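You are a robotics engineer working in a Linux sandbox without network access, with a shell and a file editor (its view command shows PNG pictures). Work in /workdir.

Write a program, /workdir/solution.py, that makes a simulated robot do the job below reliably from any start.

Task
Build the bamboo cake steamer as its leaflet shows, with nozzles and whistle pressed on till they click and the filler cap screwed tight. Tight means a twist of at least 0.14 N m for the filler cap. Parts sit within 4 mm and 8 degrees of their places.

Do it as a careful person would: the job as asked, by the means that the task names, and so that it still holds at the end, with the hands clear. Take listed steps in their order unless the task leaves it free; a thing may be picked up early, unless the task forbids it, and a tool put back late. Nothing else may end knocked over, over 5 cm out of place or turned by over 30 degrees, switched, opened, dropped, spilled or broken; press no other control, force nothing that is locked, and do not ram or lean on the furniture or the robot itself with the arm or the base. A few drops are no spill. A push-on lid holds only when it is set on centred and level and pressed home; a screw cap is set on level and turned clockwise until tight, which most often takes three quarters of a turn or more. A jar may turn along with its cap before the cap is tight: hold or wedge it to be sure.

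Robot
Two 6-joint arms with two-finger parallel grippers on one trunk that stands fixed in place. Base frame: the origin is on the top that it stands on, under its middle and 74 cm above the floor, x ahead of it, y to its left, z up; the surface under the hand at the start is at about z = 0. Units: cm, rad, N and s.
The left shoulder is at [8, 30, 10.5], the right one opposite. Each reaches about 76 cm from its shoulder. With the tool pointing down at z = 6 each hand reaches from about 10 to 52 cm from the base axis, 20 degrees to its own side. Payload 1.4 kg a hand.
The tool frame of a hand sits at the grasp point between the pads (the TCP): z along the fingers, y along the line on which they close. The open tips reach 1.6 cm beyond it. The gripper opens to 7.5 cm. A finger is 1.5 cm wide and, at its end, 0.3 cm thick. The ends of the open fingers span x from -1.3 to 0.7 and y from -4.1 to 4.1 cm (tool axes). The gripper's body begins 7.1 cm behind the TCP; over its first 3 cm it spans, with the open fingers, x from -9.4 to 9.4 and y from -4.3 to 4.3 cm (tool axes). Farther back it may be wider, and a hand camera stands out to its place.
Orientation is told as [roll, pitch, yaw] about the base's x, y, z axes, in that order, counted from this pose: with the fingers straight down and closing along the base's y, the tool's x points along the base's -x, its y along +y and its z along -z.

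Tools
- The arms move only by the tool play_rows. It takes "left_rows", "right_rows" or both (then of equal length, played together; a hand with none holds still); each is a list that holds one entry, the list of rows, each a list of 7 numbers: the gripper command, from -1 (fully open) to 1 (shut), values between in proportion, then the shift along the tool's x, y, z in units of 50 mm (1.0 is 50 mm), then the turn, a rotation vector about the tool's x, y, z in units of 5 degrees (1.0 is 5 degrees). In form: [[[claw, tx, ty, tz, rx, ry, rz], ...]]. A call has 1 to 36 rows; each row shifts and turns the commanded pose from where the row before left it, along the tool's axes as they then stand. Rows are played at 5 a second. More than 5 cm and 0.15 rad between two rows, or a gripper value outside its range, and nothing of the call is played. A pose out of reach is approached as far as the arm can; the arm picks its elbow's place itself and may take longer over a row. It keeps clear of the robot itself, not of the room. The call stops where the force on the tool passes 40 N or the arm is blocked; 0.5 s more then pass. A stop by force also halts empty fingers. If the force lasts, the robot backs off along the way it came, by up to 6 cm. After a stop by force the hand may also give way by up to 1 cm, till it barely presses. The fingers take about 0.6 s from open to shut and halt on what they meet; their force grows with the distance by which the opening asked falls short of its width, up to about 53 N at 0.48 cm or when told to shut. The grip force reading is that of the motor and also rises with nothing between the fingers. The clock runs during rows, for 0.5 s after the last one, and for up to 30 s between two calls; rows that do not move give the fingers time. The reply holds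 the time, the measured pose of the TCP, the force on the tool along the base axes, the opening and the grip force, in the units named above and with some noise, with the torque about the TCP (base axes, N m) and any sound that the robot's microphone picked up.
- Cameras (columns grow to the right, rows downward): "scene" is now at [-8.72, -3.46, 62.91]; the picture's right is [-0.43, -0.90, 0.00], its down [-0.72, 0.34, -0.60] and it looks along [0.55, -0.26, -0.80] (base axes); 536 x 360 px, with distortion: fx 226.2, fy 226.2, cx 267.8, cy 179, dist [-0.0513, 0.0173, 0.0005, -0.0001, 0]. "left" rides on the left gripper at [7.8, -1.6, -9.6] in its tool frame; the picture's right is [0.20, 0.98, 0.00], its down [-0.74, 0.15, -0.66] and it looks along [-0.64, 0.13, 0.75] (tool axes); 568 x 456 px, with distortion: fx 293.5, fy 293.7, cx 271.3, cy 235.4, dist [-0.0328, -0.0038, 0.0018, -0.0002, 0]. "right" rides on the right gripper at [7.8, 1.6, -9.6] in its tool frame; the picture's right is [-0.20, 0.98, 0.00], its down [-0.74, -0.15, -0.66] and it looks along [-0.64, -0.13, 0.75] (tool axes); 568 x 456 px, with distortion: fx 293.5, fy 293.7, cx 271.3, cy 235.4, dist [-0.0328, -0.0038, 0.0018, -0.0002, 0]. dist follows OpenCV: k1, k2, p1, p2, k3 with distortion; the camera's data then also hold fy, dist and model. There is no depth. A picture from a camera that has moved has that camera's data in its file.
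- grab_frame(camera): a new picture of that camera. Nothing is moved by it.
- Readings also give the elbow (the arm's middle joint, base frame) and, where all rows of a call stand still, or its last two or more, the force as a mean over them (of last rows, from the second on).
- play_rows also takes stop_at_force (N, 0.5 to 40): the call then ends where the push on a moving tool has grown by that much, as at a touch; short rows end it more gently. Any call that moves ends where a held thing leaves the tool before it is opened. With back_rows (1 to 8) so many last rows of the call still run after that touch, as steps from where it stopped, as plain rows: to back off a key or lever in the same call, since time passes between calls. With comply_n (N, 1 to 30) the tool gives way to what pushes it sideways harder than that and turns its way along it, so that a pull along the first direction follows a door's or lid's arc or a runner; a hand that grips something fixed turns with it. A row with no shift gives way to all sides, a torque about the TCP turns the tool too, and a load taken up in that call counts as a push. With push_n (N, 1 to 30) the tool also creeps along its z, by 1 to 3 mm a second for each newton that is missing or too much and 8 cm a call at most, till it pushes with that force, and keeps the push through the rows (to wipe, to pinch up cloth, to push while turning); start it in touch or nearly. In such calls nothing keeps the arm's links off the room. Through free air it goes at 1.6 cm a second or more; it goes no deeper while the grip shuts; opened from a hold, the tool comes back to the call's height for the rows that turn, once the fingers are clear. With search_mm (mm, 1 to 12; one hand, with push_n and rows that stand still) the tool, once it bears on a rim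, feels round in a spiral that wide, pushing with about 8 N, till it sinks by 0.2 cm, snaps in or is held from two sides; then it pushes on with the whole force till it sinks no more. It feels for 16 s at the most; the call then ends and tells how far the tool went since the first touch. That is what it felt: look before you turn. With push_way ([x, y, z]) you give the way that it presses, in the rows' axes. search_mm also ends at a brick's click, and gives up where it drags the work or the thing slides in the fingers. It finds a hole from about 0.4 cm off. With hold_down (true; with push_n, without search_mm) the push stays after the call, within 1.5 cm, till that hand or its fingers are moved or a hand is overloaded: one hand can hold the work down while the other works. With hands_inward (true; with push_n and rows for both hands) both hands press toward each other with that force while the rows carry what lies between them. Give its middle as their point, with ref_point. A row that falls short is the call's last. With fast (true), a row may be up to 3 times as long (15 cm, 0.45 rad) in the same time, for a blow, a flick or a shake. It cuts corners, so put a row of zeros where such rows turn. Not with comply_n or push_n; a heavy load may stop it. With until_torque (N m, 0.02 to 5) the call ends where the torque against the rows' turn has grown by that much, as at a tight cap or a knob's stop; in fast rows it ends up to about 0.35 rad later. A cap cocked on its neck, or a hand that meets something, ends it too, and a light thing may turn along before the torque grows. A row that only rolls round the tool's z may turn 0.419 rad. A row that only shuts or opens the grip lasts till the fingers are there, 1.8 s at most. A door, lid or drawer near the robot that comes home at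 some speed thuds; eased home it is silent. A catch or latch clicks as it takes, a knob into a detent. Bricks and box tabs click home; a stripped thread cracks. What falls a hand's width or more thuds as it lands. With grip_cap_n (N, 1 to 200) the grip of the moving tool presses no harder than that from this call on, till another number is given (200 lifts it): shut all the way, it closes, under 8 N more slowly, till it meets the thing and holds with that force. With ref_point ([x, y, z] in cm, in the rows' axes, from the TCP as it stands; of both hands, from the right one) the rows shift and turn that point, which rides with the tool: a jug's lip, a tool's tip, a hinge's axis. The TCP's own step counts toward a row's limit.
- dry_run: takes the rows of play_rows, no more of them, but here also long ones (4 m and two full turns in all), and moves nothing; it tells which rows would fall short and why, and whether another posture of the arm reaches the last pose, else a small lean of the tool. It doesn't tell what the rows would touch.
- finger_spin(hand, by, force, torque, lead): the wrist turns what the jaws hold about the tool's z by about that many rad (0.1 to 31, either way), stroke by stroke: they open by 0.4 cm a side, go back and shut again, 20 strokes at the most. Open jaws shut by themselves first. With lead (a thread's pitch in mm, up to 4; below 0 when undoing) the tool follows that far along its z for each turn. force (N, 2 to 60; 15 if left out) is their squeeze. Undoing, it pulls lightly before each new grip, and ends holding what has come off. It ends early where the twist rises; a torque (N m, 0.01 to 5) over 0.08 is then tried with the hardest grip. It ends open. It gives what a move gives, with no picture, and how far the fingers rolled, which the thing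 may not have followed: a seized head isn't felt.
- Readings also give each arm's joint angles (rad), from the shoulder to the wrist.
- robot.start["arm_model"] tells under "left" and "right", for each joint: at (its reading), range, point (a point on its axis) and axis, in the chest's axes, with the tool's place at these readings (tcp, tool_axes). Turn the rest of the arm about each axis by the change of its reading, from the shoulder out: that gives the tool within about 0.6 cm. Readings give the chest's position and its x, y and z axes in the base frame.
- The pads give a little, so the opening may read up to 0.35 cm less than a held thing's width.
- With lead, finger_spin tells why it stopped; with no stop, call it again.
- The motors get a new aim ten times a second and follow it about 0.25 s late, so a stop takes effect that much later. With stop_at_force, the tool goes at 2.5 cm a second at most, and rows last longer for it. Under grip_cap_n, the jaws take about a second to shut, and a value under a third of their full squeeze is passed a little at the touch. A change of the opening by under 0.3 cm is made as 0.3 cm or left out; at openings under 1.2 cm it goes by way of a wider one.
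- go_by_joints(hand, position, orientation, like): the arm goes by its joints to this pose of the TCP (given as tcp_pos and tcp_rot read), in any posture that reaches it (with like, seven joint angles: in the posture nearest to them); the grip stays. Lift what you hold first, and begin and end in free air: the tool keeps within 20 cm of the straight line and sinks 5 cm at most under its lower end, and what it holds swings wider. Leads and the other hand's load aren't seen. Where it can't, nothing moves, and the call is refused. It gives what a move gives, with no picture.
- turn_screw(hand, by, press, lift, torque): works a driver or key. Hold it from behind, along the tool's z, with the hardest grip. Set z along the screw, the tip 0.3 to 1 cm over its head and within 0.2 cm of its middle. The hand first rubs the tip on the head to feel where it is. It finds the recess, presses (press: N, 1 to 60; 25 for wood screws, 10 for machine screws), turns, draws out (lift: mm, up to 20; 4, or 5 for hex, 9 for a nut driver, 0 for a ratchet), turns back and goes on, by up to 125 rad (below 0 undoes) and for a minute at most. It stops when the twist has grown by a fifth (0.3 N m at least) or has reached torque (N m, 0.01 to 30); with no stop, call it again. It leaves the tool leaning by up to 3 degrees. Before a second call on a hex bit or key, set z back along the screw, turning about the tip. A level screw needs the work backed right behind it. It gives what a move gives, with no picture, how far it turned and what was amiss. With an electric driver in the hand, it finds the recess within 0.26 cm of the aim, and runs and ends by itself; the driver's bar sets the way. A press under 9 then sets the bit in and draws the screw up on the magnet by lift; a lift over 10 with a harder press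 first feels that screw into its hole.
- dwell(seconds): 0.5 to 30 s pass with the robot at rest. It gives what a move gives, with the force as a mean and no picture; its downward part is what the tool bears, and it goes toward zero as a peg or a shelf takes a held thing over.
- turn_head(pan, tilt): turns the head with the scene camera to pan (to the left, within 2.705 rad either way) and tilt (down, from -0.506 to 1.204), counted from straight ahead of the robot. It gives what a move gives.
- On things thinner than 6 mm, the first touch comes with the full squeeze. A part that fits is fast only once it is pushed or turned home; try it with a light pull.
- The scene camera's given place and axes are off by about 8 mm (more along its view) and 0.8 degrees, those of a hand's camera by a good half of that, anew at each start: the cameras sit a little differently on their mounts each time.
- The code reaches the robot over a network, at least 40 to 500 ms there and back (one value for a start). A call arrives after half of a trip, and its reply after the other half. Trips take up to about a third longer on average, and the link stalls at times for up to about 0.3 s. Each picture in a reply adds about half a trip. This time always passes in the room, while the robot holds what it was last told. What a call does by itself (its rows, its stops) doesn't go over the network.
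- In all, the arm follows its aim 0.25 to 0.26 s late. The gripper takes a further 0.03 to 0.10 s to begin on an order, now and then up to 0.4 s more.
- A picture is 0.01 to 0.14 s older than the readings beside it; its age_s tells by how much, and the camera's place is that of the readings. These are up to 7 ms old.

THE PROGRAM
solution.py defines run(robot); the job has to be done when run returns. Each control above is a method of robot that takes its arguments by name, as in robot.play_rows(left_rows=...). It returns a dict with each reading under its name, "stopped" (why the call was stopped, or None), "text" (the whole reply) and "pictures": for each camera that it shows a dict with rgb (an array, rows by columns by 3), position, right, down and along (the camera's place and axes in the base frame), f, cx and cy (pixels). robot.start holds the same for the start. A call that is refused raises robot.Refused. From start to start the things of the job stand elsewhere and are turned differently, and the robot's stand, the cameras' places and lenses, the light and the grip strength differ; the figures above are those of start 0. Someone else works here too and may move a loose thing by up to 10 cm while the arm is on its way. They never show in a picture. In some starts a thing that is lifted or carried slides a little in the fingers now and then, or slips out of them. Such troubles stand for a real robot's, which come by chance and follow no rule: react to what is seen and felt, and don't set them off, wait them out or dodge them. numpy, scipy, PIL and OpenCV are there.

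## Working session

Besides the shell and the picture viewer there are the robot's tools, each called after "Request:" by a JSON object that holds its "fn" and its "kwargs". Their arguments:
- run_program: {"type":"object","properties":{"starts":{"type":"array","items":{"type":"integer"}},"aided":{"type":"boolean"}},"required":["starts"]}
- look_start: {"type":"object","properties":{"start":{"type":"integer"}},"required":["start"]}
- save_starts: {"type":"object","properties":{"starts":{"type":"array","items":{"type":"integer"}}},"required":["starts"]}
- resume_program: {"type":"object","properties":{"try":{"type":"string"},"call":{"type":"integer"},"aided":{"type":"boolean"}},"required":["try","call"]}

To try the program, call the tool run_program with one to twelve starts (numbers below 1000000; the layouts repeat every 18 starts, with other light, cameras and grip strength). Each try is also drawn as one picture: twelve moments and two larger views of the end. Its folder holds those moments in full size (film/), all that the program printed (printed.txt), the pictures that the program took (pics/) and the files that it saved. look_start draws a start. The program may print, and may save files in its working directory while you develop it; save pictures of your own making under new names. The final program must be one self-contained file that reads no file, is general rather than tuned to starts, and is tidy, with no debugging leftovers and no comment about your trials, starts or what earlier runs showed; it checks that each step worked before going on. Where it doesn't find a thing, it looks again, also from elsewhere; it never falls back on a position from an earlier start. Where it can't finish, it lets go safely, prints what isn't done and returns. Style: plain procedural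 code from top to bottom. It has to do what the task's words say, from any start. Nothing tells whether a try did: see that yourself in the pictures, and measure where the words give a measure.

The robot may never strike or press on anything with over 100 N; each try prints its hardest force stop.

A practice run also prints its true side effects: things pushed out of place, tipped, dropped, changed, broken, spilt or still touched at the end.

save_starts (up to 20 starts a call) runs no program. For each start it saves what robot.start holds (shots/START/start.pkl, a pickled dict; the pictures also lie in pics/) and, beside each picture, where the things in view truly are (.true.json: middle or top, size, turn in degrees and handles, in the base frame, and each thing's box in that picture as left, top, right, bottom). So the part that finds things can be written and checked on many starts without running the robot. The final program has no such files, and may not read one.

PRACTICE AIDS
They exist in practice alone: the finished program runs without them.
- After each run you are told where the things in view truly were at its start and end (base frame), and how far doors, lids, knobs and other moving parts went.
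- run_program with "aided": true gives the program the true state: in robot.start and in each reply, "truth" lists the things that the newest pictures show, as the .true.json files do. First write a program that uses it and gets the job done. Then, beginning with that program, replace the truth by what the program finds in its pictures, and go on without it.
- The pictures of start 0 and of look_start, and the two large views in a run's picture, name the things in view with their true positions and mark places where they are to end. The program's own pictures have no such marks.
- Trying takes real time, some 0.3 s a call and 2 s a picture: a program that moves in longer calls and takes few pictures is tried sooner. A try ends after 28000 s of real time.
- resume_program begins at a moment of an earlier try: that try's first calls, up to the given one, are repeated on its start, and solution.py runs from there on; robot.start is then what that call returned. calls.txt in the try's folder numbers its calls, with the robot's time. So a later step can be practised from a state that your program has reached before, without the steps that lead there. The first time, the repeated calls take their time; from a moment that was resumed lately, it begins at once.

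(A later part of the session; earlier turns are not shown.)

Request:
{"fn": "run_program", "kwargs": {"starts": [144,146,148,151,152,153,155,156,158,159,161,163]}}

```text
start 144: the program ran to its end; ended at 898 s after 491 calls; force stops 0; side effects: none; picture: runs/031_start144/film.png
truly, at the start (base frame, cm): steamer boiler middle [36.0, -33.8, 4.0], turned 176.0 degrees; steam deck middle [20.8, 1.5, 2.6], turned -83.0 degrees; sieve cup middle [12.2, -49.2, 1.6], turned -105.0 degrees; bamboo tube middle [34.4, 14.0, 3.5], turned -83.0 degrees; tube stopper middle [40.3, -49.2, 2.0], turned -90.0 degrees; sieve cup middle [32.3, -56.4, 2.0], turned -90.0 degrees; bamboo tube middle [35.3, 6.9, 3.5], turned -83.0 degrees; tube stopper middle [40.3, -56.4, 2.0], turned -90.0 degrees; sieve cup middle [14.3, -62.0, 1.6], turned -72.0 degrees; bamboo tube middle [36.1, -0.3, 3.5], turned -83.0 degrees; tube stopper middle [40.3, -63.6, 2.0], turned -90.0 degrees; sieve cup middle [32.3, -70.8, 2.0], turned -90.0 degrees; bamboo tube middle [50.9, -15.2, 3.1], turned 93.0 degrees; tube stopper middle [40.3, -70.8, 2.0], turned -90.0 degrees; push rod middle [48.1, -68.0, 4.5], turned -90.0 degrees; steam nozzle middle [26.2, -47.0, 2.0], turned 55.0 degrees
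truly, at the end (base frame, cm): steamer boiler middle [36.0, -33.8, 4.0], turned 176.0 degrees; steam deck middle [36.0, -33.8, 9.4], turned 176.0 degrees; sieve cup middle [33.0, -29.9, 11.5], turned 2.0 degrees; bamboo tube middle [46.2, -30.9, 15.0], turned -149.0 degrees; tube stopper middle [39.6, -30.4, 18.9], turned -86.0 degrees; sieve cup middle [39.5, -30.5, 11.5], turned -53.0 degrees; bamboo tube middle [26.4, -29.4, 15.0], turned -130.0 degrees; tube stopper middle [33.0, -30.0, 18.9], turned -52.0 degrees; sieve cup middle [26.4, -29.4, 11.5], turned 13.0 degrees; bamboo tube middle [39.5, -30.5, 15.0], turned -138.0 degrees; tube stopper middle [46.2, -30.9, 18.9], turned -55.0 degrees; sieve cup middle [46.2, -30.9, 11.5], turned -32.0 degrees; bamboo tube middle [33.0, -30.1, 15.0], turned 76.0 degrees; tube stopper middle [26.3, -29.4, 18.9], turned -36.0 degrees; push rod middle [30.6, -38.2, 12.4], turned -61.0 degrees; steam nozzle middle [39.5, -30.4, 9.9], turned -87.0 degrees
The steamer is built.

start 146: the program ran to its end; ended at 962 s after 508 calls; force stops 0; side effects: none; picture: runs/031_start146/film.png
truly, at the start (base frame, cm): steamer boiler middle [31.4, 12.3, 4.0], turned 80.0 degrees; steam deck middle [27.3, 45.1, 2.6], turned -84.0 degrees; sieve cup middle [29.5, -7.9, 2.0], turned 15.0 degrees; bamboo tube middle [41.2, 57.4, 3.5], turned -84.0 degrees; tube stopper middle [40.3, -9.2, 2.0], turned -90.0 degrees; sieve cup middle [32.3, -16.4, 2.0], turned -90.0 degrees; bamboo tube middle [41.9, 50.2, 3.5], turned -84.0 degrees; tube stopper middle [40.3, -16.4, 2.0], turned -90.0 degrees; sieve cup middle [23.3, -15.0, 2.0], turned -17.0 degrees; bamboo tube middle [42.6, 43.0, 3.5], turned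 -84.0 degrees; tube stopper middle [40.3, -23.6, 2.0], turned -90.0 degrees; sieve cup middle [32.3, -30.8, 2.0], turned -90.0 degrees; bamboo tube middle [46.0, 10.7, 3.1], turned -104.0 degrees; tube stopper middle [40.3, -30.8, 2.0], turned -90.0 degrees; push rod middle [48.1, -28.0, 4.5], turned -90.0 degrees; steam nozzle middle [14.5, -13.9, 1.6], turned 132.0 degrees
truly, at the end (base frame, cm): steamer boiler middle [31.2, 12.3, 4.0], turned 79.0 degrees; steam deck middle [31.2, 12.3, 9.4], turned 78.0 degrees; sieve cup middle [36.9, 21.1, 11.5], turned 37.0 degrees; bamboo tube middle [37.0, 21.1, 15.0], turned -130.0 degrees; tube stopper middle [35.5, 14.8, 18.9], turned -79.0 degrees; sieve cup middle [32.7, 1.8, 11.5], turned -74.0 degrees; bamboo tube middle [35.6, 14.8, 15.0], turned -132.0 degrees; tube stopper middle [37.1, 21.2, 18.9], turned -52.0 degrees; sieve cup middle [35.5, 14.7, 11.5], turned -2.0 degrees; bamboo tube middle [32.7, 1.7, 15.0], turned -149.0 degrees; tube stopper middle [34.1, 8.3, 18.9], turned -51.0 degrees; sieve cup middle [34.1, 8.2, 11.5], turned -16.0 degrees; bamboo tube middle [34.1, 8.3, 15.0], turned -60.0 degrees; tube stopper middle [32.8, 1.8, 18.9], turned -39.0 degrees; push rod middle [27.6, 18.1, 12.4], turned -20.0 degrees; steam nozzle middle [35.5, 14.7, 9.9], turned -171.0 degrees
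The steamer is built.

start 148: the program ran to its end; ended at 1207 s after 639 calls; force stops 0; side effects: none; picture: runs/031_start148/film.png
truly, at the start (base frame, cm): steamer boiler middle [32.1, 6.0, 4.0], turned 149.0 degrees; steam deck middle [22.1, 42.8, 2.6], turned -92.0 degrees; sieve cup middle [27.3, -14.2, 2.0], turned -90.0 degrees; bamboo tube middle [37.4, 53.2, 3.5], turned -92.0 degrees; tube stopper middle [35.3, -14.2, 2.0], turned -90.0 degrees; sieve cup middle [9.8, -15.1, 1.6], turned -8.0 degrees; bamboo tube middle [37.2, 46.0, 3.5], turned -92.0 degrees; tube stopper middle [35.3, -21.4, 2.0], turned -90.0 degrees; sieve cup middle [27.6, -27.2, 2.0], turned 82.0 degrees; bamboo tube middle [37.0, 38.8, 3.5], turned -92.0 degrees; tube stopper middle [35.3, -28.6, 2.0], turned -90.0 degrees; sieve cup middle [27.3, -35.8, 2.0], turned -90.0 degrees; bamboo tube middle [40.8, 33.2, 3.5], turned -82.0 degrees; tube stopper middle [35.3, -35.8, 2.0], turned -90.0 degrees; push rod middle [43.1, -33.0, 4.5], turned -90.0 degrees; steam nozzle middle [24.1, -20.8, 2.0], turned 29.0 degrees
truly, at the end (base frame, cm): steamer boiler middle [29.0, 14.0, 4.0], turned 149.0 degrees; steam deck middle [29.0, 14.0, 9.4], turned -32.0 degrees; sieve cup middle [18.6, 16.2, 11.5], turned -65.0 degrees; bamboo tube middle [18.6, 16.4, 15.0], turned 176.0 degrees; tube stopper middle [24.2, 12.6, 18.9], turned -71.0 degrees; sieve cup middle [24.3, 12.7, 11.5], turned 82.0 degrees; bamboo tube middle [24.2, 12.6, 15.0], turned -161.0 degrees; tube stopper middle [35.7, 5.8, 18.9], turned -61.0 degrees; sieve cup middle [29.9, 9.2, 11.5], turned 66.0 degrees; bamboo tube middle [29.9, 9.2, 15.0], turned -148.0 degrees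; tube stopper middle [30.0, 9.3, 18.9], turned -40.0 degrees; sieve cup middle [35.6, 5.8, 11.5], turned -12.0 degrees; bamboo tube middle [35.6, 5.9, 15.0], turned -124.0 degrees; tube stopper middle [18.6, 16.4, 18.9], turned -4.0 degrees; push rod middle [35.7, 15.4, 12.4], turned 0.0 degrees; filler cap middle [23.9, 21.9, 9.5], turned 128.0 degrees
Setback: there is no clear way for the arm
Setback: there is no clear way for the arm
Setback: there is no clear way for the arm
Setback: there is no clear way for the arm
Setback: there is no clear way for the arm
Setback: there is no clear way for the arm
Setback: there is no clear way for the arm
Setback: there is no clear way for the arm
Setback: there is no clear way for the arm
Setback: there is no clear way for the arm
Setback: there is no clear way for the arm
Setback: there is no clear way for the arm
Setback: there is no clear way for the arm
Setback: there is no clear way for the arm
The steamer is built.

start 151: the program ran to its end; ended at 968 s after 476 calls; force stops 0; side effects: none; picture: runs/031_start151/film.png
truly, at the start (base frame, cm): steamer boiler middle [29.8, -24.2, 4.0], turned -9.0 degrees; steam deck middle [26.7, 5.2, 2.6], turned -83.0 degrees; sieve cup middle [28.4, -46.9, 2.0], turned 95.0 degrees; bamboo tube middle [40.2, 17.8, 3.5], turned -83.0 degrees; tube stopper middle [40.3, -49.2, 2.0], turned -90.0 degrees; sieve cup middle [9.1, -47.7, 1.6], turned -161.0 degrees; bamboo tube middle [41.1, 10.6, 3.5], turned -83.0 degrees; tube stopper middle [40.3, -56.4, 2.0], turned -90.0 degrees; sieve cup middle [16.8, -68.7, 1.6], turned -169.0 degrees; bamboo tube middle [42.0, 3.5, 3.5], turned -83.0 degrees; tube stopper middle [40.3, -63.6, 2.0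], turned -90.0 degrees; sieve cup middle [32.3, -70.8, 2.0], turned -90.0 degrees; bamboo tube middle [39.5, -4.1, 3.5], turned 123.0 degrees; tube stopper middle [40.3, -70.8, 2.0], turned -90.0 degrees; push rod middle [48.1, -68.0, 4.5], turned -90.0 degrees; steam nozzle middle [21.8, -50.4, 2.0], turned -30.0 degrees
truly, at the end (base frame, cm): steamer boiler middle [29.8, -24.1, 4.0], turned -9.0 degrees; steam deck middle [29.8, -24.1, 9.4], turned 170.0 degrees; sieve cup middle [40.2, -22.2, 11.5], turned 142.0 degrees; bamboo tube middle [20.7, -18.8, 15.0], turned -129.0 degrees; tube stopper middle [33.8, -21.1, 18.9], turned -49.0 degrees; sieve cup middle [20.7, -18.8, 11.5], turned -20.0 degrees; bamboo tube middle [27.1, -19.9, 15.0], turned -151.0 degrees; tube stopper middle [40.0, -22.2, 18.9], turned -40.0 degrees; sieve cup middle [27.2, -20.0, 11.5], turned -119.0 degrees; bamboo tube middle [40.0, -22.1, 15.0], turned -113.0 degrees; tube stopper middle [27.1, -19.9, 18.9], turned -48.0 degrees; sieve cup middle [33.6, -21.1, 11.5], turned -9.0 degrees; bamboo tube middle [33.7, -21.2, 15.0], turned 93.0 degrees; tube stopper middle [20.6, -18.8, 18.9], turned 20.0 degrees; push rod middle [24.0, -28.0, 12.4], turned -49.0 degrees; steam nozzle middle [33.6, -21.1, 9.9], turned 41.0 degrees
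Setback: no arm gets the cup to its place
The steamer is built.

start 152: the program ran to its end; ended at 960 s after 476 calls; force stops 0; side effects: none; picture: runs/031_start152/film.png
truly, at the start (base frame, cm): steamer boiler middle [31.9, -20.3, 4.0], turned -173.0 degrees; steam deck middle [29.1, 14.5, 2.6], turned -84.0 degrees; sieve cup middle [28.1, -39.3, 2.0], turned -122.0 degrees; bamboo tube middle [43.0, 26.7, 3.5], turned -84.0 degrees; tube stopper middle [40.3, -39.2, 2.0], turned -90.0 degrees; sieve cup middle [32.3, -46.4, 2.0], turned -90.0 degrees; bamboo tube middle [43.7, 19.5, 3.5], turned -84.0 degrees; tube stopper middle [40.3, -46.4, 2.0], turned -90.0 degrees; sieve cup middle [25.5, -55.2, 2.0], turned -1.0 degrees; bamboo tube middle [44.4, 12.4, 3.5], turned -84.0 degrees; tube stopper middle [40.3, -53.6, 2.0], turned -90.0 degrees; sieve cup middle [32.3, -60.8, 2.0], turned -90.0 degrees; bamboo tube middle [45.1, 5.2, 3.5], turned -84.0 degrees; tube stopper middle [40.3, -60.8, 2.0], turned -90.0 degrees; push rod middle [48.1, -58.0, 4.5], turned -90.0 degrees; steam nozzle middle [31.3, -51.6, 2.0], turned -98.0 degrees
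truly, at the end (base frame, cm): steamer boiler middle [31.9, -20.3, 4.0], turned -173.0 degrees; steam deck middle [31.8, -20.3, 9.4], turned -174.0 degrees; sieve cup middle [21.7, -17.8, 11.5], turned -60.0 degrees; bamboo tube middle [28.2, -17.1, 15.0], turned -160.0 degrees; tube stopper middle [34.7, -16.4, 18.9], turned -54.0 degrees; sieve cup middle [34.7, -16.3, 11.5], turned -30.0 degrees; bamboo tube middle [21.6, -17.8, 15.0], turned -168.0 degrees; tube stopper middle [28.2, -17.1, 18.9], turned -69.0 degrees; sieve cup middle [28.2, -17.1, 11.5], turned 36.0 degrees; bamboo tube middle [34.8, -16.3, 15.0], turned -122.0 degrees; tube stopper middle [41.3, -15.7, 18.9], turned -33.0 degrees; sieve cup middle [41.3, -15.6, 11.5], turned -12.0 degrees; bamboo tube middle [41.3, -15.6, 15.0], turned -96.0 degrees; tube stopper middle [21.5, -17.8, 18.9], turned 18.0 degrees; push rod middle [27.3, -25.6, 12.4], turned -42.0 degrees; steam nozzle middle [28.2, -17.1, 9.9], turned 19.0 degrees
Setback: no arm gets the cup to its place
The steamer is built.

start 153: the program ran to its end; ended at 1250 s after 667 calls; force stops 0; side effects: none; picture: runs/031_start153/film.png
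truly, at the start (base frame, cm): steamer boiler middle [22.3, 2.5, 4.0], turned 31.0 degrees; steam deck middle [24.8, 35.8, 2.6], turned -94.0 degrees; sieve cup middle [12.5, -17.0, 1.6], turned -39.0 degrees; bamboo tube middle [40.6, 45.5, 3.5], turned -94.0 degrees; tube stopper middle [35.3, -19.2, 2.0], turned -90.0 degrees; sieve cup middle [27.3, -26.4, 2.0], turned -90.0 degrees; bamboo tube middle [40.0, 38.3, 3.5], turned -94.0 degrees; tube stopper middle [35.3, -26.4, 2.0], turned -90.0 degrees; sieve cup middle [27.3, -33.6, 2.0], turned -90.0 degrees; bamboo tube middle [39.5, 31.1, 3.5], turned -94.0 degrees; tube stopper middle [35.3, -33.6, 2.0], turned -90.0 degrees; sieve cup middle [27.3, -40.8, 2.0], turned -90.0 degrees; bamboo tube middle [44.5, 13.1, 3.1], turned -125.0 degrees; tube stopper middle [35.3, -40.8, 2.0], turned -90.0 degrees; push rod middle [43.1, -38.0, 4.5], turned -90.0 degrees; steam nozzle middle [24.6, -19.5, 2.0], turned -110.0 degrees
truly, at the end (base frame, cm): steamer boiler middle [22.3, 2.5, 4.0], turned 31.0 degrees; steam deck middle [22.2, 2.5, 9.4], turned -149.0 degrees; sieve cup middle [28.9, 10.6, 11.5], turned 93.0 degrees; bamboo tube middle [11.8, 0.5, 15.0], turned 150.0 degrees; tube stopper middle [28.9, 10.6, 18.9], turned -36.0 degrees; sieve cup middle [17.5, 3.8, 11.5], turned -56.0 degrees; bamboo tube middle [28.9, 10.7, 15.0], turned -148.0 degrees; tube stopper middle [17.6, 3.7, 18.9], turned -18.0 degrees; sieve cup middle [23.2, 7.2, 11.5], turned 11.0 degrees; bamboo tube middle [23.3, 7.3, 15.0], turned -156.0 degrees; tube stopper middle [11.8, 0.6, 18.9], turned 2.0 degrees; sieve cup middle [11.9, 0.5, 11.5], turned 29.0 degrees; bamboo tube middle [17.5, 3.8, 15.0], turned -167.0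 degrees; tube stopper middle [23.2, 7.3, 18.9], turned 40.0 degrees; push rod middle [20.4, -4.3, 12.4], turned -15.0 degrees; filler cap middle [31.6, 3.4, 9.5], turned 122.0 degrees
Setback: the arm fell short of its goal
Setback: a move was cut short
Setback: things have changed round the nozzle
Setback: a nozzle is nowhere to be seen
Setback: a move was cut short
Setback: there is no clear way for the arm
Setback: there is no clear way for the arm
Setback: there is no clear way for the arm
The steamer is built.

start 155: the program ran to its end; ended at 1135 s after 555 calls; force stops 0; side effects: none; picture: runs/031_start155/film.png
truly, at the start (base frame, cm): steamer boiler middle [36.5, 12.4, 4.0], turned 169.0 degrees; steam deck middle [27.8, 46.9, 2.6], turned -89.0 degrees; sieve cup middle [32.3, -9.2, 2.0], turned -90.0 degrees; bamboo tube middle [42.7, 57.9, 3.5], turned -89.0 degrees; tube stopper middle [40.3, -9.2, 2.0], turned -90.0 degrees; sieve cup middle [32.3, -16.4, 2.0], turned -90.0 degrees; bamboo tube middle [42.8, 50.7, 3.5], turned -89.0 degrees; tube stopper middle [40.3, -16.4, 2.0], turned -90.0 degrees; sieve cup middle [10.0, -9.2, 1.6], turned -135.0 degrees; bamboo tube middle [42.9, 43.5, 3.5], turned -89.0 degrees; tube stopper middle [40.3, -23.6, 2.0], turned -90.0 degrees; sieve cup middle [32.3, -30.8, 2.0], turned -90.0 degrees; bamboo tube middle [55.5, 37.3, 3.1], turned -23.0 degrees; tube stopper middle [40.3, -30.8, 2.0], turned -90.0 degrees; push rod middle [48.1, -28.0, 4.5], turned -90.0 degrees; steam nozzle middle [23.8, -7.2, 2.0], turned 165.0 degrees
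truly, at the end (base frame, cm): steamer boiler middle [36.6, 12.4, 4.0], turned 168.0 degrees; steam deck middle [36.6, 12.4, 9.4], turned 168.0 degrees; sieve cup middle [40.7, 15.2, 11.5], turned -56.0 degrees; bamboo tube middle [27.8, 18.1, 15.0], turned -164.0 degrees; tube stopper middle [40.6, 15.2, 18.9], turned -62.0 degrees; sieve cup middle [47.1, 13.8, 11.5], turned -50.0 degrees; bamboo tube middle [34.1, 16.6, 15.0], turned -141.0 degrees; tube stopper middle [47.1, 13.8, 18.9], turned -62.0 degrees; sieve cup middle [34.2, 16.5, 11.5], turned -66.0 degrees; bamboo tube middle [47.1, 13.9, 15.0], turned -129.0 degrees; tube stopper middle [27.7, 18.0, 18.9], turned 7.0 degrees; sieve cup middle [27.8, 18.0, 11.5], turned -44.0 degrees; bamboo tube middle [40.7, 15.2, 15.0], turned -58.0 degrees; tube stopper middle [34.2, 16.6, 18.9], turned 30.0 degrees; push rod middle [30.7, 8.7, 12.4], turned -40.0 degrees; steam nozzle middle [34.2, 16.6, 9.9], turned -148.0 degrees
The steamer is built.

start 156: the program ran to its end; ended at 1042 s after 496 calls; force stops 0; side effects: none; picture: runs/031_start156/film.png
truly, at the start (base frame, cm): steamer boiler middle [28.1, 11.5, 4.0], turned 24.0 degrees; steam deck middle [28.7, 46.1, 2.6], turned -93.0 degrees; sieve cup middle [23.2, -25.7, 2.0], turned -94.0 degrees; bamboo tube middle [44.2, 56.1, 3.5], turned -93.0 degrees; tube stopper middle [40.3, -9.2, 2.0], turned -90.0 degrees; sieve cup middle [32.3, -16.4, 2.0], turned -90.0 degrees; bamboo tube middle [43.9, 48.9, 3.5], turned -93.0 degrees; tube stopper middle [40.3, -16.4, 2.0], turned -90.0 degrees; sieve cup middle [30.1, -24.0, 2.0], turned -76.0 degrees; bamboo tube middle [43.5, 41.7, 3.5], turned -93.0 degrees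; tube stopper middle [40.3, -23.6, 2.0], turned -90.0 degrees; sieve cup middle [32.3, -30.8, 2.0], turned -90.0 degrees; bamboo tube middle [48.2, 4.8, 3.1], turned 46.0 degrees; tube stopper middle [40.3, -30.8, 2.0], turned -90.0 degrees; push rod middle [48.1, -28.0, 4.5], turned -90.0 degrees; steam nozzle middle [21.7, -15.7, 2.0], turned 157.0 degrees
truly, at the end (base frame, cm): steamer boiler middle [28.1, 11.6, 4.0], turned 24.0 degrees; steam deck middle [28.1, 11.7, 9.4], turned -156.0 degrees; sieve cup middle [23.7, 13.6, 11.5], turned -2.0 degrees; bamboo tube middle [35.7, 19.0, 15.0], turned -144.0 degrees; tube stopper middle [29.8, 16.3, 18.9], turned -67.0 degrees; sieve cup middle [35.8, 19.0, 11.5], turned -45.0 degrees; bamboo tube middle [23.8, 13.6, 15.0], turned -168.0 degrees; tube stopper middle [35.8, 19.0, 18.9], turned -55.0 degrees; bamboo tube middle [29.8, 16.3, 15.0], turned -138.0 degrees; tube stopper middle [17.6, 10.9, 18.9], turned -25.0 degrees; sieve cup middle [17.6, 11.0, 11.5], turned 3.0 degrees; bamboo tube middle [17.6, 10.8, 15.0], turned 78.0 degrees; tube stopper middle [23.7, 13.7, 18.9], turned -25.0 degrees; push rod middle [25.5, 5.2, 12.4], turned -31.0 degrees; filler cap middle [37.5, 11.5, 9.5], turned 115.0 degrees; steam whistle middle [20.7, 3.8, 10.9], turned 134.0 degrees
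The steamer is built.

start 158: the program ran to its end; ended at 916 s after 488 calls; force stops 0; side effects: none; picture: runs/031_start158/film.png
truly, at the start (base frame, cm): steamer boiler middle [23.3, 16.9, 4.0], turned 84.0 degrees; steam deck middle [21.4, 51.0, 2.6], turned -84.0 degrees; sieve cup middle [19.2, -17.6, 2.0], turned -155.0 degrees; bamboo tube middle [35.2, 63.3, 3.5], turned -84.0 degrees; tube stopper middle [35.3, -4.2, 2.0], turned -90.0 degrees; sieve cup middle [27.3, -11.4, 2.0], turned -90.0 degrees; tube stopper middle [35.3, -11.4, 2.0], turned -90.0 degrees; sieve cup middle [26.6, -18.0, 2.0], turned 76.0 degrees; bamboo tube middle [36.7, 49.0, 3.5], turned -84.0 degrees; tube stopper middle [35.3, -18.6, 2.0], turned -90.0 degrees; sieve cup middle [27.3, -25.8, 2.0], turned -90.0 degrees; bamboo tube middle [41.7, 20.1, 3.1], turned -91.0 degrees; tube stopper middle [35.3, -25.8, 2.0], turned -90.0 degrees; push rod middle [43.1, -23.0, 4.5], turned -90.0 degrees; steam nozzle middle [25.7, -4.9, 2.0], turned -117.0 degrees; steam nozzle middle [10.0, -8.9, 1.6], turned -137.0 degrees
truly, at the end (base frame, cm): steamer boiler middle [23.3, 16.9, 4.0], turned 84.0 degrees; steam deck middle [23.3, 17.0, 9.4], turned 83.0 degrees; sieve cup middle [26.5, 13.2, 11.5], turned -152.0 degrees; bamboo tube middle [27.3, 19.8, 15.0], turned -157.0 degrees; tube stopper middle [26.5, 13.3, 18.9], turned -97.0 degrees; sieve cup middle [27.3, 19.9, 11.5], turned -50.0 degrees; bamboo tube middle [26.5, 13.3, 15.0], turned -162.0 degrees; tube stopper middle [27.3, 19.9, 18.9], turned -57.0 degrees; sieve cup middle [28.1, 26.4, 11.5], turned 109.0 degrees; bamboo tube middle [25.7, 6.8, 15.0], turned -163.0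 degrees; tube stopper middle [28.3, 26.5, 18.9], turned -38.0 degrees; sieve cup middle [25.7, 6.7, 11.5], turned -26.0 degrees; bamboo tube middle [28.2, 26.5, 15.0], turned -38.0 degrees; tube stopper middle [25.8, 6.8, 18.9], turned -34.0 degrees; push rod middle [19.1, 22.5, 12.4], turned -12.0 degrees; steam nozzle middle [28.1, 26.4, 9.9], turned -86.0 degrees
The steamer is built.

start 159: the program ran to its end; ended at 3648 s after 1556 calls; force stops 0; side effects: none; picture: runs/031_start159/film.png
truly, at the start (base frame, cm): steamer boiler middle [27.6, 10.0, 4.0], turned 21.0 degrees; steam deck middle [24.5, 42.2, 2.6], turned -85.0 degrees; sieve cup middle [31.8, -13.9, 2.0], turned 97.0 degrees; bamboo tube middle [38.5, 54.2, 3.5], turned -85.0 degrees; tube stopper middle [40.3, -9.2, 2.0], turned -90.0 degrees; sieve cup middle [14.4, -6.8, 1.6], turned 162.0 degrees; bamboo tube middle [39.1, 47.0, 3.5], turned -85.0 degrees; tube stopper middle [40.3, -16.4, 2.0], turned -90.0 degrees; sieve cup middle [25.6, -24.4, 2.0], turned 3.0 degrees; bamboo tube middle [39.8, 39.9, 3.5], turned -85.0 degrees; tube stopper middle [40.3, -23.6, 2.0], turned -90.0 degrees; sieve cup middle [32.3, -30.8, 2.0], turned -90.0 degrees; bamboo tube middle [51.1, 8.5, 3.1], turned -94.0 degrees; tube stopper middle [40.3, -30.8, 2.0], turned -90.0 degrees; push rod middle [48.1, -28.0, 4.5], turned -90.0 degrees; steam nozzle middle [13.8, -20.0, 1.6], turned 4.0 degrees
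truly, at the end (base frame, cm): steamer boiler middle [27.7, 10.0, 4.0], turned 21.0 degrees; steam deck middle [27.7, 10.0, 9.4], turned -159.0 degrees; sieve cup middle [30.9, -13.6, 2.4], turned 113.0 degrees; bamboo tube middle [38.5, 54.2, 3.5], turned -85.0 degrees; tube stopper middle [42.3, -4.6, 1.8], turned -68.0 degrees; sieve cup middle [12.3, -7.0, 1.9], turned 149.0 degrees; bamboo tube middle [39.1, 47.0, 3.5], turned -85.0 degrees; tube stopper middle [38.6, -13.9, 2.0], turned -96.0 degrees; sieve cup middle [29.4, -24.3, 2.0], turned 14.0 degrees; bamboo tube middle [39.8, 39.9, 3.5], turned -85.0 degrees; tube stopper middle [47.0, -15.4, 1.8], turned -146.0 degrees; sieve cup middle [34.9, -29.9, 2.4], turned -79.0 degrees; bamboo tube middle [51.1, 8.5, 3.1], turned -94.0 degrees; tube stopper middle [42.7, -27.7, 2.0], turned -87.0 degrees; push rod middle [51.9, -23.8, 4.5], turned -80.0 degrees; steam nozzle middle [16.1, -30.1, 1.0], turned -77.0 degrees
Setback: a move was cut short
Setback: the fingers did not get round the nozzle
Setback: the fingers did not get round the nozzle
Setback: the fingers did not get round the nozzle
Setback: the nozzle has slipped out of the fingers
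Setback: there is no clear way for the arm
Setback: there is no clear way for the arm
Setback: no arm gets at the fallen nozzle
Setback: no arm gets at the fallen nozzle
Setback: the nozzle does not lie as it seemed to
Setback: no arm gets at the fallen nozzle
Setback: the nozzle does not lie as it seemed to
Setback: no arm gets at the fallen nozzle
Setback: no arm gets at the fallen nozzle
Setback: no arm gets at the fallen nozzle
Setback: the nozzle does not lie as it seemed to
Setback: no arm gets at the fallen nozzle
Setback: no arm gets at the fallen nozzle
Setback: no arm gets at the fallen nozzle
Setback: no arm gets at the fallen nozzle
Setback: no arm gets at the fallen nozzle
Setback: no arm gets at the fallen nozzle
Setback: the nozzle does not lie as it seemed to
Setback: no arm gets at the fallen nozzle
Setback: no arm gets at the fallen nozzle
Setback: no arm gets at the fallen nozzle
Setback: no arm gets at the fallen nozzle
Setback: no arm gets at the fallen nozzle
Setback: no arm gets at the fallen nozzle
Setback: no arm gets at the fallen nozzle
Setback: no arm gets at the fallen nozzle
Setback: no arm gets at the fallen nozzle
Setback: no arm gets at the fallen nozzle
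Setback: no arm gets at the fallen nozzle
Setback: no arm gets at the fallen nozzle
Setback: a nozzle is nowhere to be seen
Setback: no arm gets at the fallen nozzle
Setback: no arm gets at the fallen nozzle
Setback: a nozzle is nowhere to be seen
Setback: no arm gets at the fallen nozzle
Setback: a nozzle is nowhere to be seen
Setback: a nozzle is nowhere to be seen
Setback: a nozzle is nowhere to be seen
Setback: a nozzle is nowhere to be seen
Setback: a nozzle is nowhere to be seen
Setback: a nozzle is nowhere to be seen
Setback: a nozzle is nowhere to be seen
Setback: a nozzle is nowhere to be seen
Not done: nozzle, rod, cup, cup, cup, cup, tube, tube, tube, tube, stopper, stopper, stopper, stopper

start 161: the program ran to its end; ended at 975 s after 585 calls; force stops 0; side effects: none; picture: runs/031_start161/film.png
truly, at the start (base frame, cm): steamer boiler middle [37.0, 17.7, 4.0], turned 172.0 degrees; steam deck middle [28.1, 45.6, 2.6], turned -94.0 degrees; sieve cup middle [9.5, -6.2, 1.6], turned 23.0 degrees; bamboo tube middle [43.9, 55.3, 3.5], turned -94.0 degrees; tube stopper middle [40.3, -9.2, 2.0], turned -90.0 degrees; sieve cup middle [32.3, -16.4, 2.0], turned -90.0 degrees; bamboo tube middle [43.3, 48.1, 3.5], turned -94.0 degrees; tube stopper middle [40.3, -16.4, 2.0], turned -90.0 degrees; sieve cup middle [17.2, -14.2, 1.6], turned -110.0 degrees; bamboo tube middle [42.8, 40.9, 3.5], turned -94.0 degrees; tube stopper middle [40.3, -23.6, 2.0], turned -90.0 degrees; sieve cup middle [32.3, -30.8, 2.0], turned -90.0 degrees; bamboo tube middle [50.9, -1.0, 3.1], turned -7.0 degrees; tube stopper middle [40.3, -30.8, 2.0], turned -90.0 degrees; push rod middle [48.1, -28.0, 4.5], turned -90.0 degrees; steam nozzle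 middle [26.8, -11.1, 2.0], turned -92.0 degrees
truly, at the end (base frame, cm): steamer boiler middle [37.0, 17.8, 4.0], turned 171.0 degrees; steam deck middle [37.2, 17.9, 9.4], turned 171.0 degrees; sieve cup middle [28.0, 22.9, 11.5], turned 86.0 degrees; bamboo tube middle [34.5, 22.0, 15.0], turned -135.0 degrees; tube stopper middle [41.0, 20.9, 18.9], turned -62.0 degrees; sieve cup middle [47.6, 19.9, 11.5], turned -53.0 degrees; bamboo tube middle [41.1, 21.0, 15.0], turned -135.0 degrees; tube stopper middle [47.6, 20.0, 18.9], turned -59.0 degrees; sieve cup middle [34.5, 22.0, 11.5], turned -44.0 degrees; bamboo tube middle [27.9, 22.9, 15.0], turned -133.0 degrees; tube stopper middle [34.5, 21.9, 18.9], turned -5.0 degrees; sieve cup middle [41.0, 20.9, 11.5], turned 7.0 degrees; bamboo tube middle [47.6, 19.9, 15.0], turned 38.0 degrees; tube stopper middle [28.0, 22.8, 18.9], turned -9.0 degrees; push rod middle [31.5, 13.9, 12.4], turned -30.0 degrees; steam nozzle middle [47.5, 19.9, 9.9], turned -49.0 degrees
The steamer is built.

start 163: the program ran to its end; ended at 946 s after 522 calls; force stops 0; side effects: none; picture: runs/031_start163/film.png
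truly, at the start (base frame, cm): steamer boiler middle [35.5, 18.1, 4.0], turned -89.0 degrees; steam deck middle [26.0, 49.0, 2.6], turned -88.0 degrees; sieve cup middle [32.3, -4.2, 2.0], turned -90.0 degrees; bamboo tube middle [40.7, 60.2, 3.5], turned -88.0 degrees; tube stopper middle [40.3, -4.2, 2.0], turned -90.0 degrees; sieve cup middle [16.4, -0.4, 1.6], turned -56.0 degrees; bamboo tube middle [40.9, 53.0, 3.5], turned -88.0 degrees; tube stopper middle [40.3, -11.4, 2.0], turned -90.0 degrees; sieve cup middle [25.2, -13.5, 2.0], turned 1.0 degrees; bamboo tube middle [41.1, 45.8, 3.5], turned -88.0 degrees; tube stopper middle [40.3, -18.6, 2.0], turned -90.0 degrees; sieve cup middle [32.3, -25.8, 2.0], turned -90.0 degrees; bamboo tube middle [47.7, 18.4, 3.1], turned 177.0 degrees; tube stopper middle [40.3, -25.8, 2.0], turned -90.0 degrees; push rod middle [48.1, -23.0, 4.5], turned -90.0 degrees; steam nozzle middle [31.8, -14.5, 2.0], turned 20.0 degrees
truly, at the end (base frame, cm): steamer boiler middle [35.5, 18.1, 4.0], turned -89.0 degrees; steam deck middle [35.5, 18.2, 9.4], turned -89.0 degrees; sieve cup middle [31.8, 21.5, 11.5], turned -99.0 degrees; bamboo tube middle [31.8, 14.8, 15.0], turned -177.0 degrees; tube stopper middle [31.8, 14.9, 18.9], turned -83.0 degrees; sieve cup middle [31.9, 14.9, 11.5], turned 2.0 degrees; bamboo tube middle [31.8, 28.0, 15.0], turned -133.0 degrees; tube stopper middle [31.8, 28.1, 18.9], turned -48.0 degrees; sieve cup middle [31.8, 28.1, 11.5], turned 66.0 degrees; bamboo tube middle [32.0, 21.4, 15.0], turned -132.0 degrees; tube stopper middle [32.0, 21.3, 18.9], turned -58.0 degrees; sieve cup middle [32.0, 8.3, 11.5], turned -37.0 degrees; bamboo tube middle [32.0, 8.5, 15.0], turned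 88.0 degrees; tube stopper middle [32.1, 8.5, 18.9], turned -37.0 degrees; push rod middle [40.3, 13.2, 12.4], turned 27.0 degrees; steam nozzle middle [31.8, 21.4, 9.9], turned 60.0 degrees
The steamer is built.
```

```bash
cd /workdir; ls runs/031_start159 runs/031_start159/film | head -30; sed -n 1,3p runs/031_start159/calls.txt | cut -c1-300; grep -n -i "stop\|reach\|block" runs/031_start159/calls.txt | grep -v "stop_at_force" | head -12 | cut -c1-260
```

```text
runs/031_start159:
calls.txt
film
film.png
pics
printed.txt
solution.py

runs/031_start159/film:
00_0s.png
01_1030s.png
02_1484s.png
03_1780s.png
04_1990s.png
05_2338s.png
06_2575s.png
07_2776s.png
08_3133s.png
09_3383s.png
10_3520s.png
11_3648s.png
1 1.3 s dry_run
2 3.9 s play_rows
3 4.6 s dry_run
```

View /workdir/runs/031_start159/film.png

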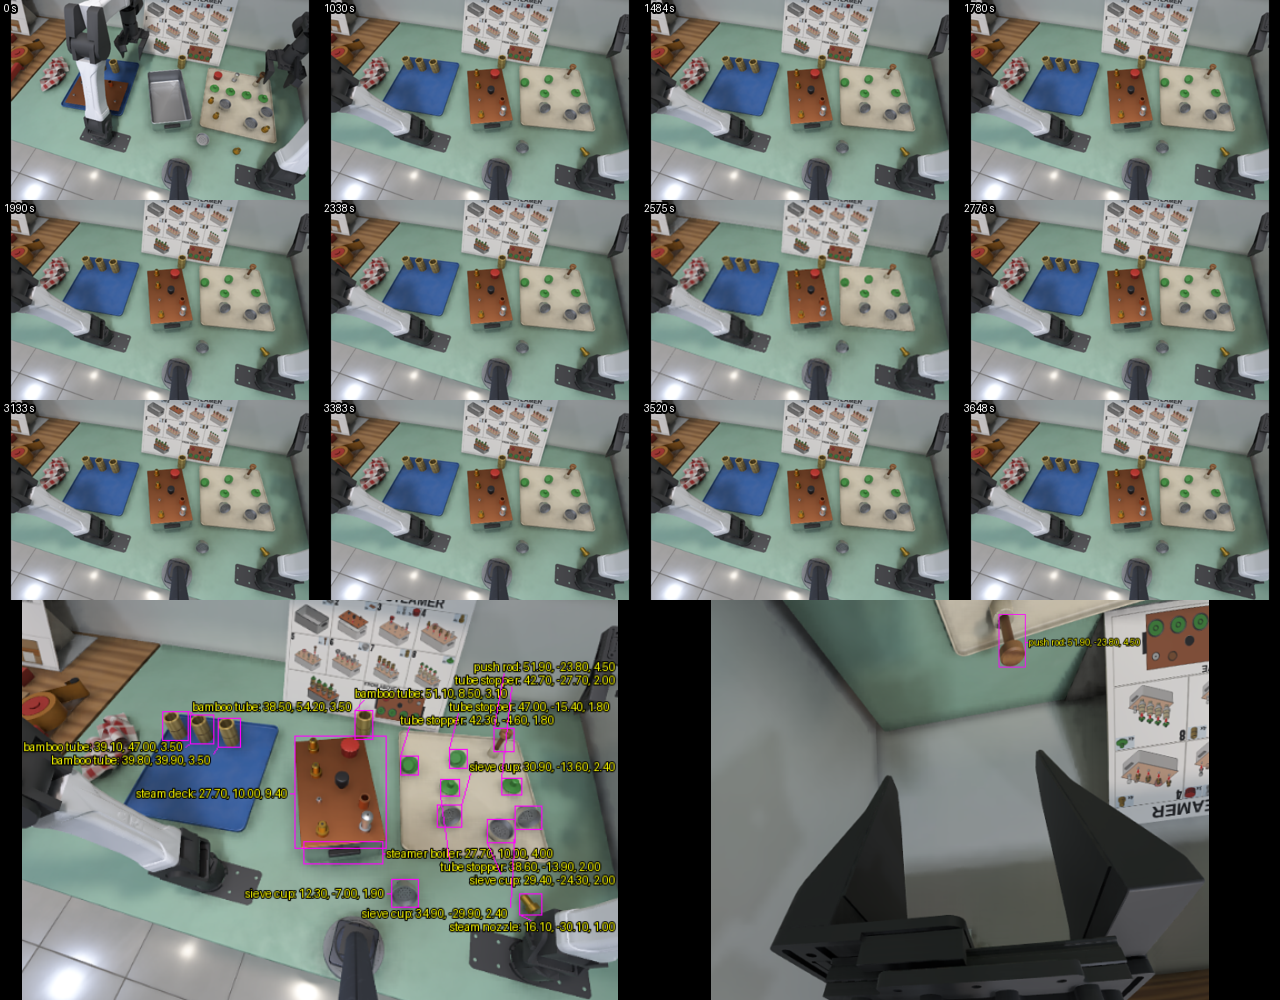

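```bash
cd /workdir && ls runs/031_start159/pics/*.png | sed 's/.*\///; s/.png//' | sort -n | sed -n 28,75p | tr '\n' ' '; echo; grep grab runs/031_start159/calls.txt | sed -n 25,72p | awk '{printf "%s@%d ",$1,$2}'; echo; cat dev/mont.py
```

```text
125_right 131_left 165_left 168_left 176_left 178_left 207_left 211_left 218_left 220_left 228_left 233_right 241_right 243_right 265_right 268_right 279_scene 280_scene 283_right 286_right 289_right 297_scene 301_left 308_right 315_scene 319_left 322_left 331_scene 335_left 341_right 347_right 357_scene 358_scene 361_right 367_left 377_scene 381_left 390_scene 394_left 398_scene 399_scene 403_left 406_left 409_left 412_left 416_left 419_left 423_scene 
103@191 108@205 137@274 140@280 147@292 149@293 176@332 179@338 186@349 188@350 195@361 200@373 207@386 209@388 229@417 232@423 242@440 243@441 246@447 249@452 252@456 259@470 263@482 269@497 276@508 280@520 283@524 291@542 295@553 301@570 306@581 316@599 317@600 320@606 326@624 335@636 339@648 348@660 352@672 356@683 357@684 361@695 364@703 367@710 370@715 373@721 376@729 380@745 
import sys,cv2,numpy as np,glob
# usage: mont.py out cols scale files...
out,cols,sc=sys.argv[1],int(sys.argv[2]),float(sys.argv[3]); ims=[]
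for f in sys.argv[4:]:
    im=cv2.imread(f)
    if '_left' in f or '_right' in f: im=im[::-1,::-1].copy()
    im=cv2.resize(im,None,fx=sc,fy=sc,interpolation=cv2.INTER_AREA if sc<1 else cv2.INTER_CUBIC)
    cv2.putText(im,f.split('/')[-1][:-4],(4,14),0,0.5,(0,255,255),1); ims.append(im)
H=max(i.shape[0] for i in ims);W=max(i.shape[1] for i in ims)
ims=[np.pad(i,((0,H-i.shape[0]),(0,W-i.shape[1]),(0,0))) for i in ims]
while len(ims)%cols: ims.append(np.zeros_like(ims[0]))
cv2.imwrite(out,np.vstack([np.hstack(ims[i:i+cols]) for i in range(0,len(ims),cols)]))
```

```bash
cd /workdir/runs/031_start159/pics && python3 /workdir/dev/mont.py /workdir/v/a.png 4 0.62 268_right.png 279_scene.png 297_scene.png 301_left.png 308_right.png 315_scene.png 322_left.png 331_scene.png 341_right.png 347_right.png 357_scene.png 377_scene.png; sed -n 229,243p ../calls.txt | tr '\n' ';'; for n in 268_right 301_left 308_right 322_left 341_right 347_right 367_left; do python3 -c "
import json;d=json.load(open('$n.json'));print('$n',d.get('position'),d.get('along'))"; done
```

```text
229 417.9 s grab_frame;230 419.6 s dry_run;231 423.8 s play_rows;232 423.8 s grab_frame;233 426.6 s play_rows;234 427.6 s play_rows;235 428.9 s play_rows;236 430.3 s play_rows;237 431.2 s dry_run;238 432.7 s play_rows;239 434.1 s play_rows;240 435.0 s dry_run;241 440.5 s play_rows;242 440.6 s grab_frame;243 441.6 s grab_frame;268_right [22.76, -30.41, 13.45] [-0.5674, 0.6493, -0.5064]
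301_left [21.62, -5.85, 17.81] [-0.1534, -0.9009, -0.4061]
308_right [16.11, -12.04, 15.45] [0.1299, -0.6277, -0.7676]
322_left [10.65, -10.63, 11.86] [0.5071, -0.7695, -0.3882]
341_right [23.4, -33.65, 11.81] [-0.3051, 0.8367, -0.4549]
347_right [22.36, -32.34, 11.34] [-0.301, 0.8284, -0.4723]
367_left [7.84, -18.55, 21.06] [0.7186, -0.3725, -0.5873]
```

View /workdir/v/a.png

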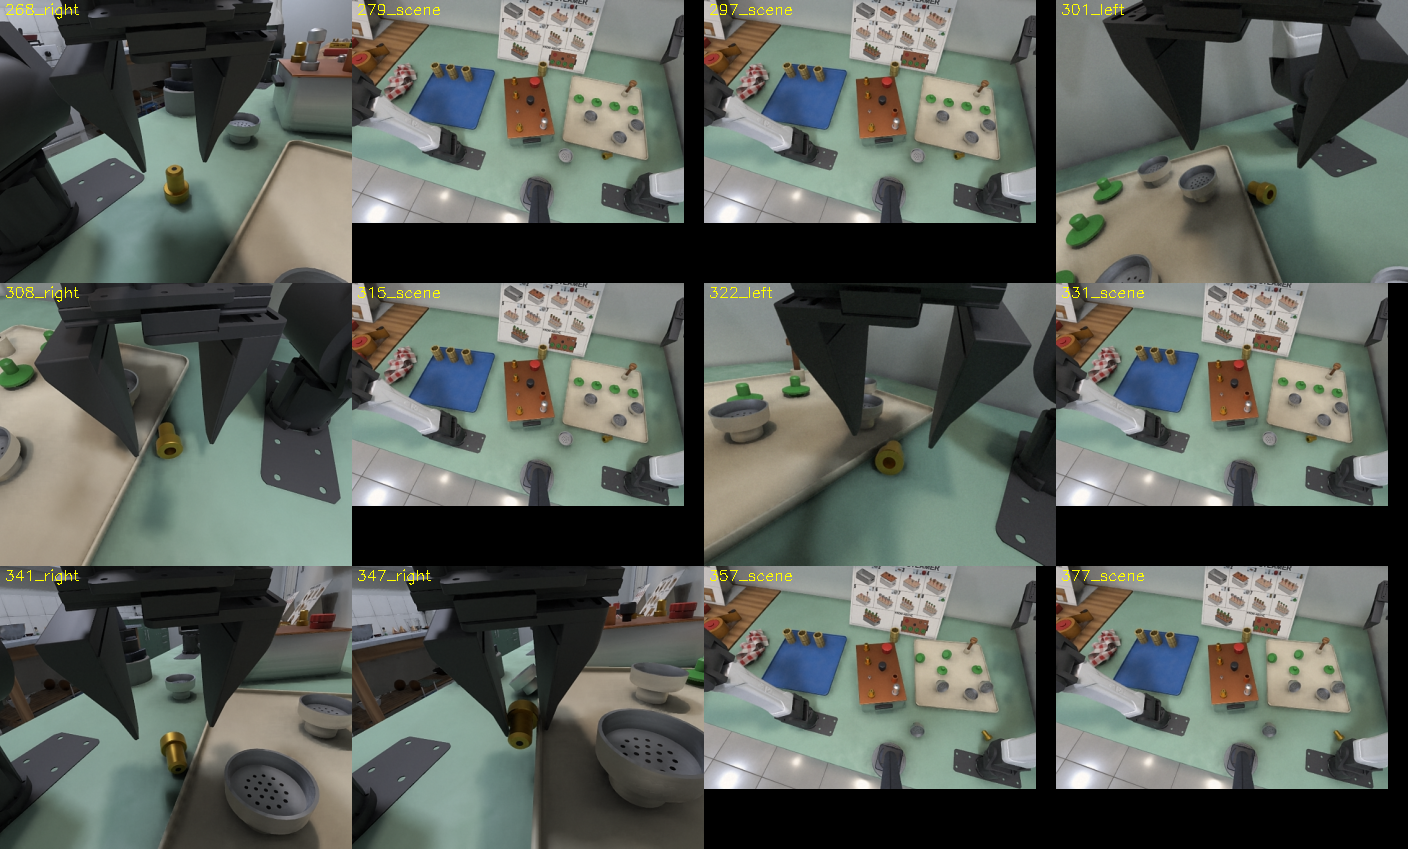

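```bash
cd /workdir; cat > solution.py <<'E'
def run(robot):
    s = robot.start
    print({k: v for k, v in s.items() if k.startswith("right") or k in ("stopped", "heard")})
    robot.grab_frame(camera="right")
E
```

```text
(no output)
```

Request:
{"fn": "resume_program", "kwargs": {"try": "031_start159", "call": 238}}

```text
start 159: the program ran to its end; ended at 433 s after 1 calls; force stops 0; side effects: none; picture: runs/032_start159/film.png
truly, at the start (base frame, cm): steamer boiler middle [27.6, 10.0, 4.0], turned 21.0 degrees; steam deck middle [24.5, 42.2, 2.6], turned -85.0 degrees; sieve cup middle [31.8, -13.9, 2.0], turned 97.0 degrees; bamboo tube middle [38.5, 54.2, 3.5], turned -85.0 degrees; tube stopper middle [40.3, -9.2, 2.0], turned -90.0 degrees; sieve cup middle [14.4, -6.8, 1.6], turned 162.0 degrees; bamboo tube middle [39.1, 47.0, 3.5], turned -85.0 degrees; tube stopper middle [40.3, -16.4, 2.0], turned -90.0 degrees; sieve cup middle [25.6, -24.4, 2.0], turned 3.0 degrees; bamboo tube middle [39.8, 39.9, 3.5], turned -85.0 degrees; tube stopper middle [40.3, -23.6, 2.0], turned -90.0 degrees; sieve cup middle [32.3, -30.8, 2.0], turned -90.0 degrees; bamboo tube middle [51.1, 8.5, 3.1], turned -94.0 degrees; tube stopper middle [40.3, -30.8, 2.0], turned -90.0 degrees; push rod middle [48.1, -28.0, 4.5], turned -90.0 degrees; steam nozzle middle [13.8, -20.0, 1.6], turned 4.0 degrees
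truly, at the end (base frame, cm): steamer boiler middle [27.7, 10.0, 4.0], turned 21.0 degrees; steam deck middle [27.7, 10.0, 9.4], turned -159.0 degrees; sieve cup middle [31.8, -13.9, 2.0], turned 97.0 degrees; bamboo tube middle [38.5, 54.2, 3.5], turned -85.0 degrees; tube stopper middle [40.3, -9.2, 2.0], turned -90.0 degrees; sieve cup middle [14.4, -6.8, 1.6], turned 162.0 degrees; bamboo tube middle [39.1, 47.0, 3.5], turned -85.0 degrees; tube stopper middle [40.3, -16.4, 2.0], turned -90.0 degrees; sieve cup middle [25.6, -24.4, 2.0], turned 3.0 degrees; bamboo tube middle [39.8, 39.9, 3.5], turned -85.0 degrees; tube stopper middle [40.3, -23.6, 2.0], turned -90.0 degrees; bamboo tube middle [51.1, 8.5, 3.1], turned -94.0 degrees; tube stopper middle [40.3, -30.8, 2.0], turned -90.0 degrees; push rod middle [48.1, -28.0, 4.5], turned -90.0 degrees; steam nozzle middle [18.7, -21.3, 1.0], turned 33.0 degrees; steam nozzle middle [35.7, 16.9, 9.9], turned -129.0 degrees
{'stopped': 'stopped in row 5 (right hand): the held thing left the tool; the commanded pose is now the measured one', 'right_tcp_pos': [18.32, -18.33, 15.62], 'right_tcp_rot': [-0.306, -0.288, 2.503], 'right_force': [-0.4, 0.2, -0.8], 'right_moment': [0.02, 0.0, -0.02], 'right_opening': 0.0, 'right_grip_force': 26.2, 'right_joint angles': [0.665, -0.635, 0.0, 2.143, 1.4, 1.223, -1.752], 'right_elbow': [-4.7, -38.4, 31.8], "right joints allow a turn about the tool's z of": [4.363, -0.175]}
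```

Request:
{"fn": "resume_program", "kwargs": {"try": "031_start159", "call": 236}}

```text
start 159: the program ran to its end; ended at 430 s after 1 calls; force stops 0; side effects: putu nozzle0 is still touched; picture: runs/033_start159/film.png
truly, at the start (base frame, cm): steamer boiler middle [27.6, 10.0, 4.0], turned 21.0 degrees; steam deck middle [24.5, 42.2, 2.6], turned -85.0 degrees; sieve cup middle [31.8, -13.9, 2.0], turned 97.0 degrees; bamboo tube middle [38.5, 54.2, 3.5], turned -85.0 degrees; tube stopper middle [40.3, -9.2, 2.0], turned -90.0 degrees; sieve cup middle [14.4, -6.8, 1.6], turned 162.0 degrees; bamboo tube middle [39.1, 47.0, 3.5], turned -85.0 degrees; tube stopper middle [40.3, -16.4, 2.0], turned -90.0 degrees; sieve cup middle [25.6, -24.4, 2.0], turned 3.0 degrees; bamboo tube middle [39.8, 39.9, 3.5], turned -85.0 degrees; tube stopper middle [40.3, -23.6, 2.0], turned -90.0 degrees; sieve cup middle [32.3, -30.8, 2.0], turned -90.0 degrees; bamboo tube middle [51.1, 8.5, 3.1], turned -94.0 degrees; tube stopper middle [40.3, -30.8, 2.0], turned -90.0 degrees; push rod middle [48.1, -28.0, 4.5], turned -90.0 degrees; steam nozzle middle [13.8, -20.0, 1.6], turned 4.0 degrees
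truly, at the end (base frame, cm): steamer boiler middle [27.7, 10.0, 4.0], turned 21.0 degrees; steam deck middle [27.7, 10.0, 9.4], turned -159.0 degrees; sieve cup middle [31.8, -13.9, 2.0], turned 97.0 degrees; bamboo tube middle [38.5, 54.2, 3.5], turned -85.0 degrees; tube stopper middle [40.3, -9.2, 2.0], turned -90.0 degrees; sieve cup middle [14.4, -6.8, 1.6], turned 162.0 degrees; bamboo tube middle [39.1, 47.0, 3.5], turned -85.0 degrees; tube stopper middle [40.3, -16.4, 2.0], turned -90.0 degrees; sieve cup middle [25.6, -24.4, 2.0], turned 3.0 degrees; bamboo tube middle [39.8, 39.9, 3.5], turned -85.0 degrees; tube stopper middle [40.3, -23.6, 2.0], turned -90.0 degrees; sieve cup middle [32.3, -30.8, 2.0], turned -90.0 degrees; bamboo tube middle [51.1, 8.5, 3.1], turned -94.0 degrees; push rod middle [48.1, -28.0, 4.5], turned -90.0 degrees; steam nozzle middle [13.9, -20.0, 5.0], turned 4.0 degrees; steam nozzle middle [35.7, 16.9, 9.9], turned -129.0 degrees
{'stopped': None, 'right_tcp_pos': [14.49, -21.02, 6.52], 'right_tcp_rot': [0.05, -0.33, 2.396], 'right_force': [0.2, 0.1, -1.0], 'right_moment': [0.01, 0.01, -0.01], 'right_opening': 1.43, 'right_grip_force': 52.0, 'right_joint angles': [0.723, -0.524, 0.0, 2.426, 1.326, 1.248, -1.696], 'right_elbow': [-2.4, -37.4, 33.4], "right joints allow a turn about the tool's z of": [1.222, -0.175]}
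```

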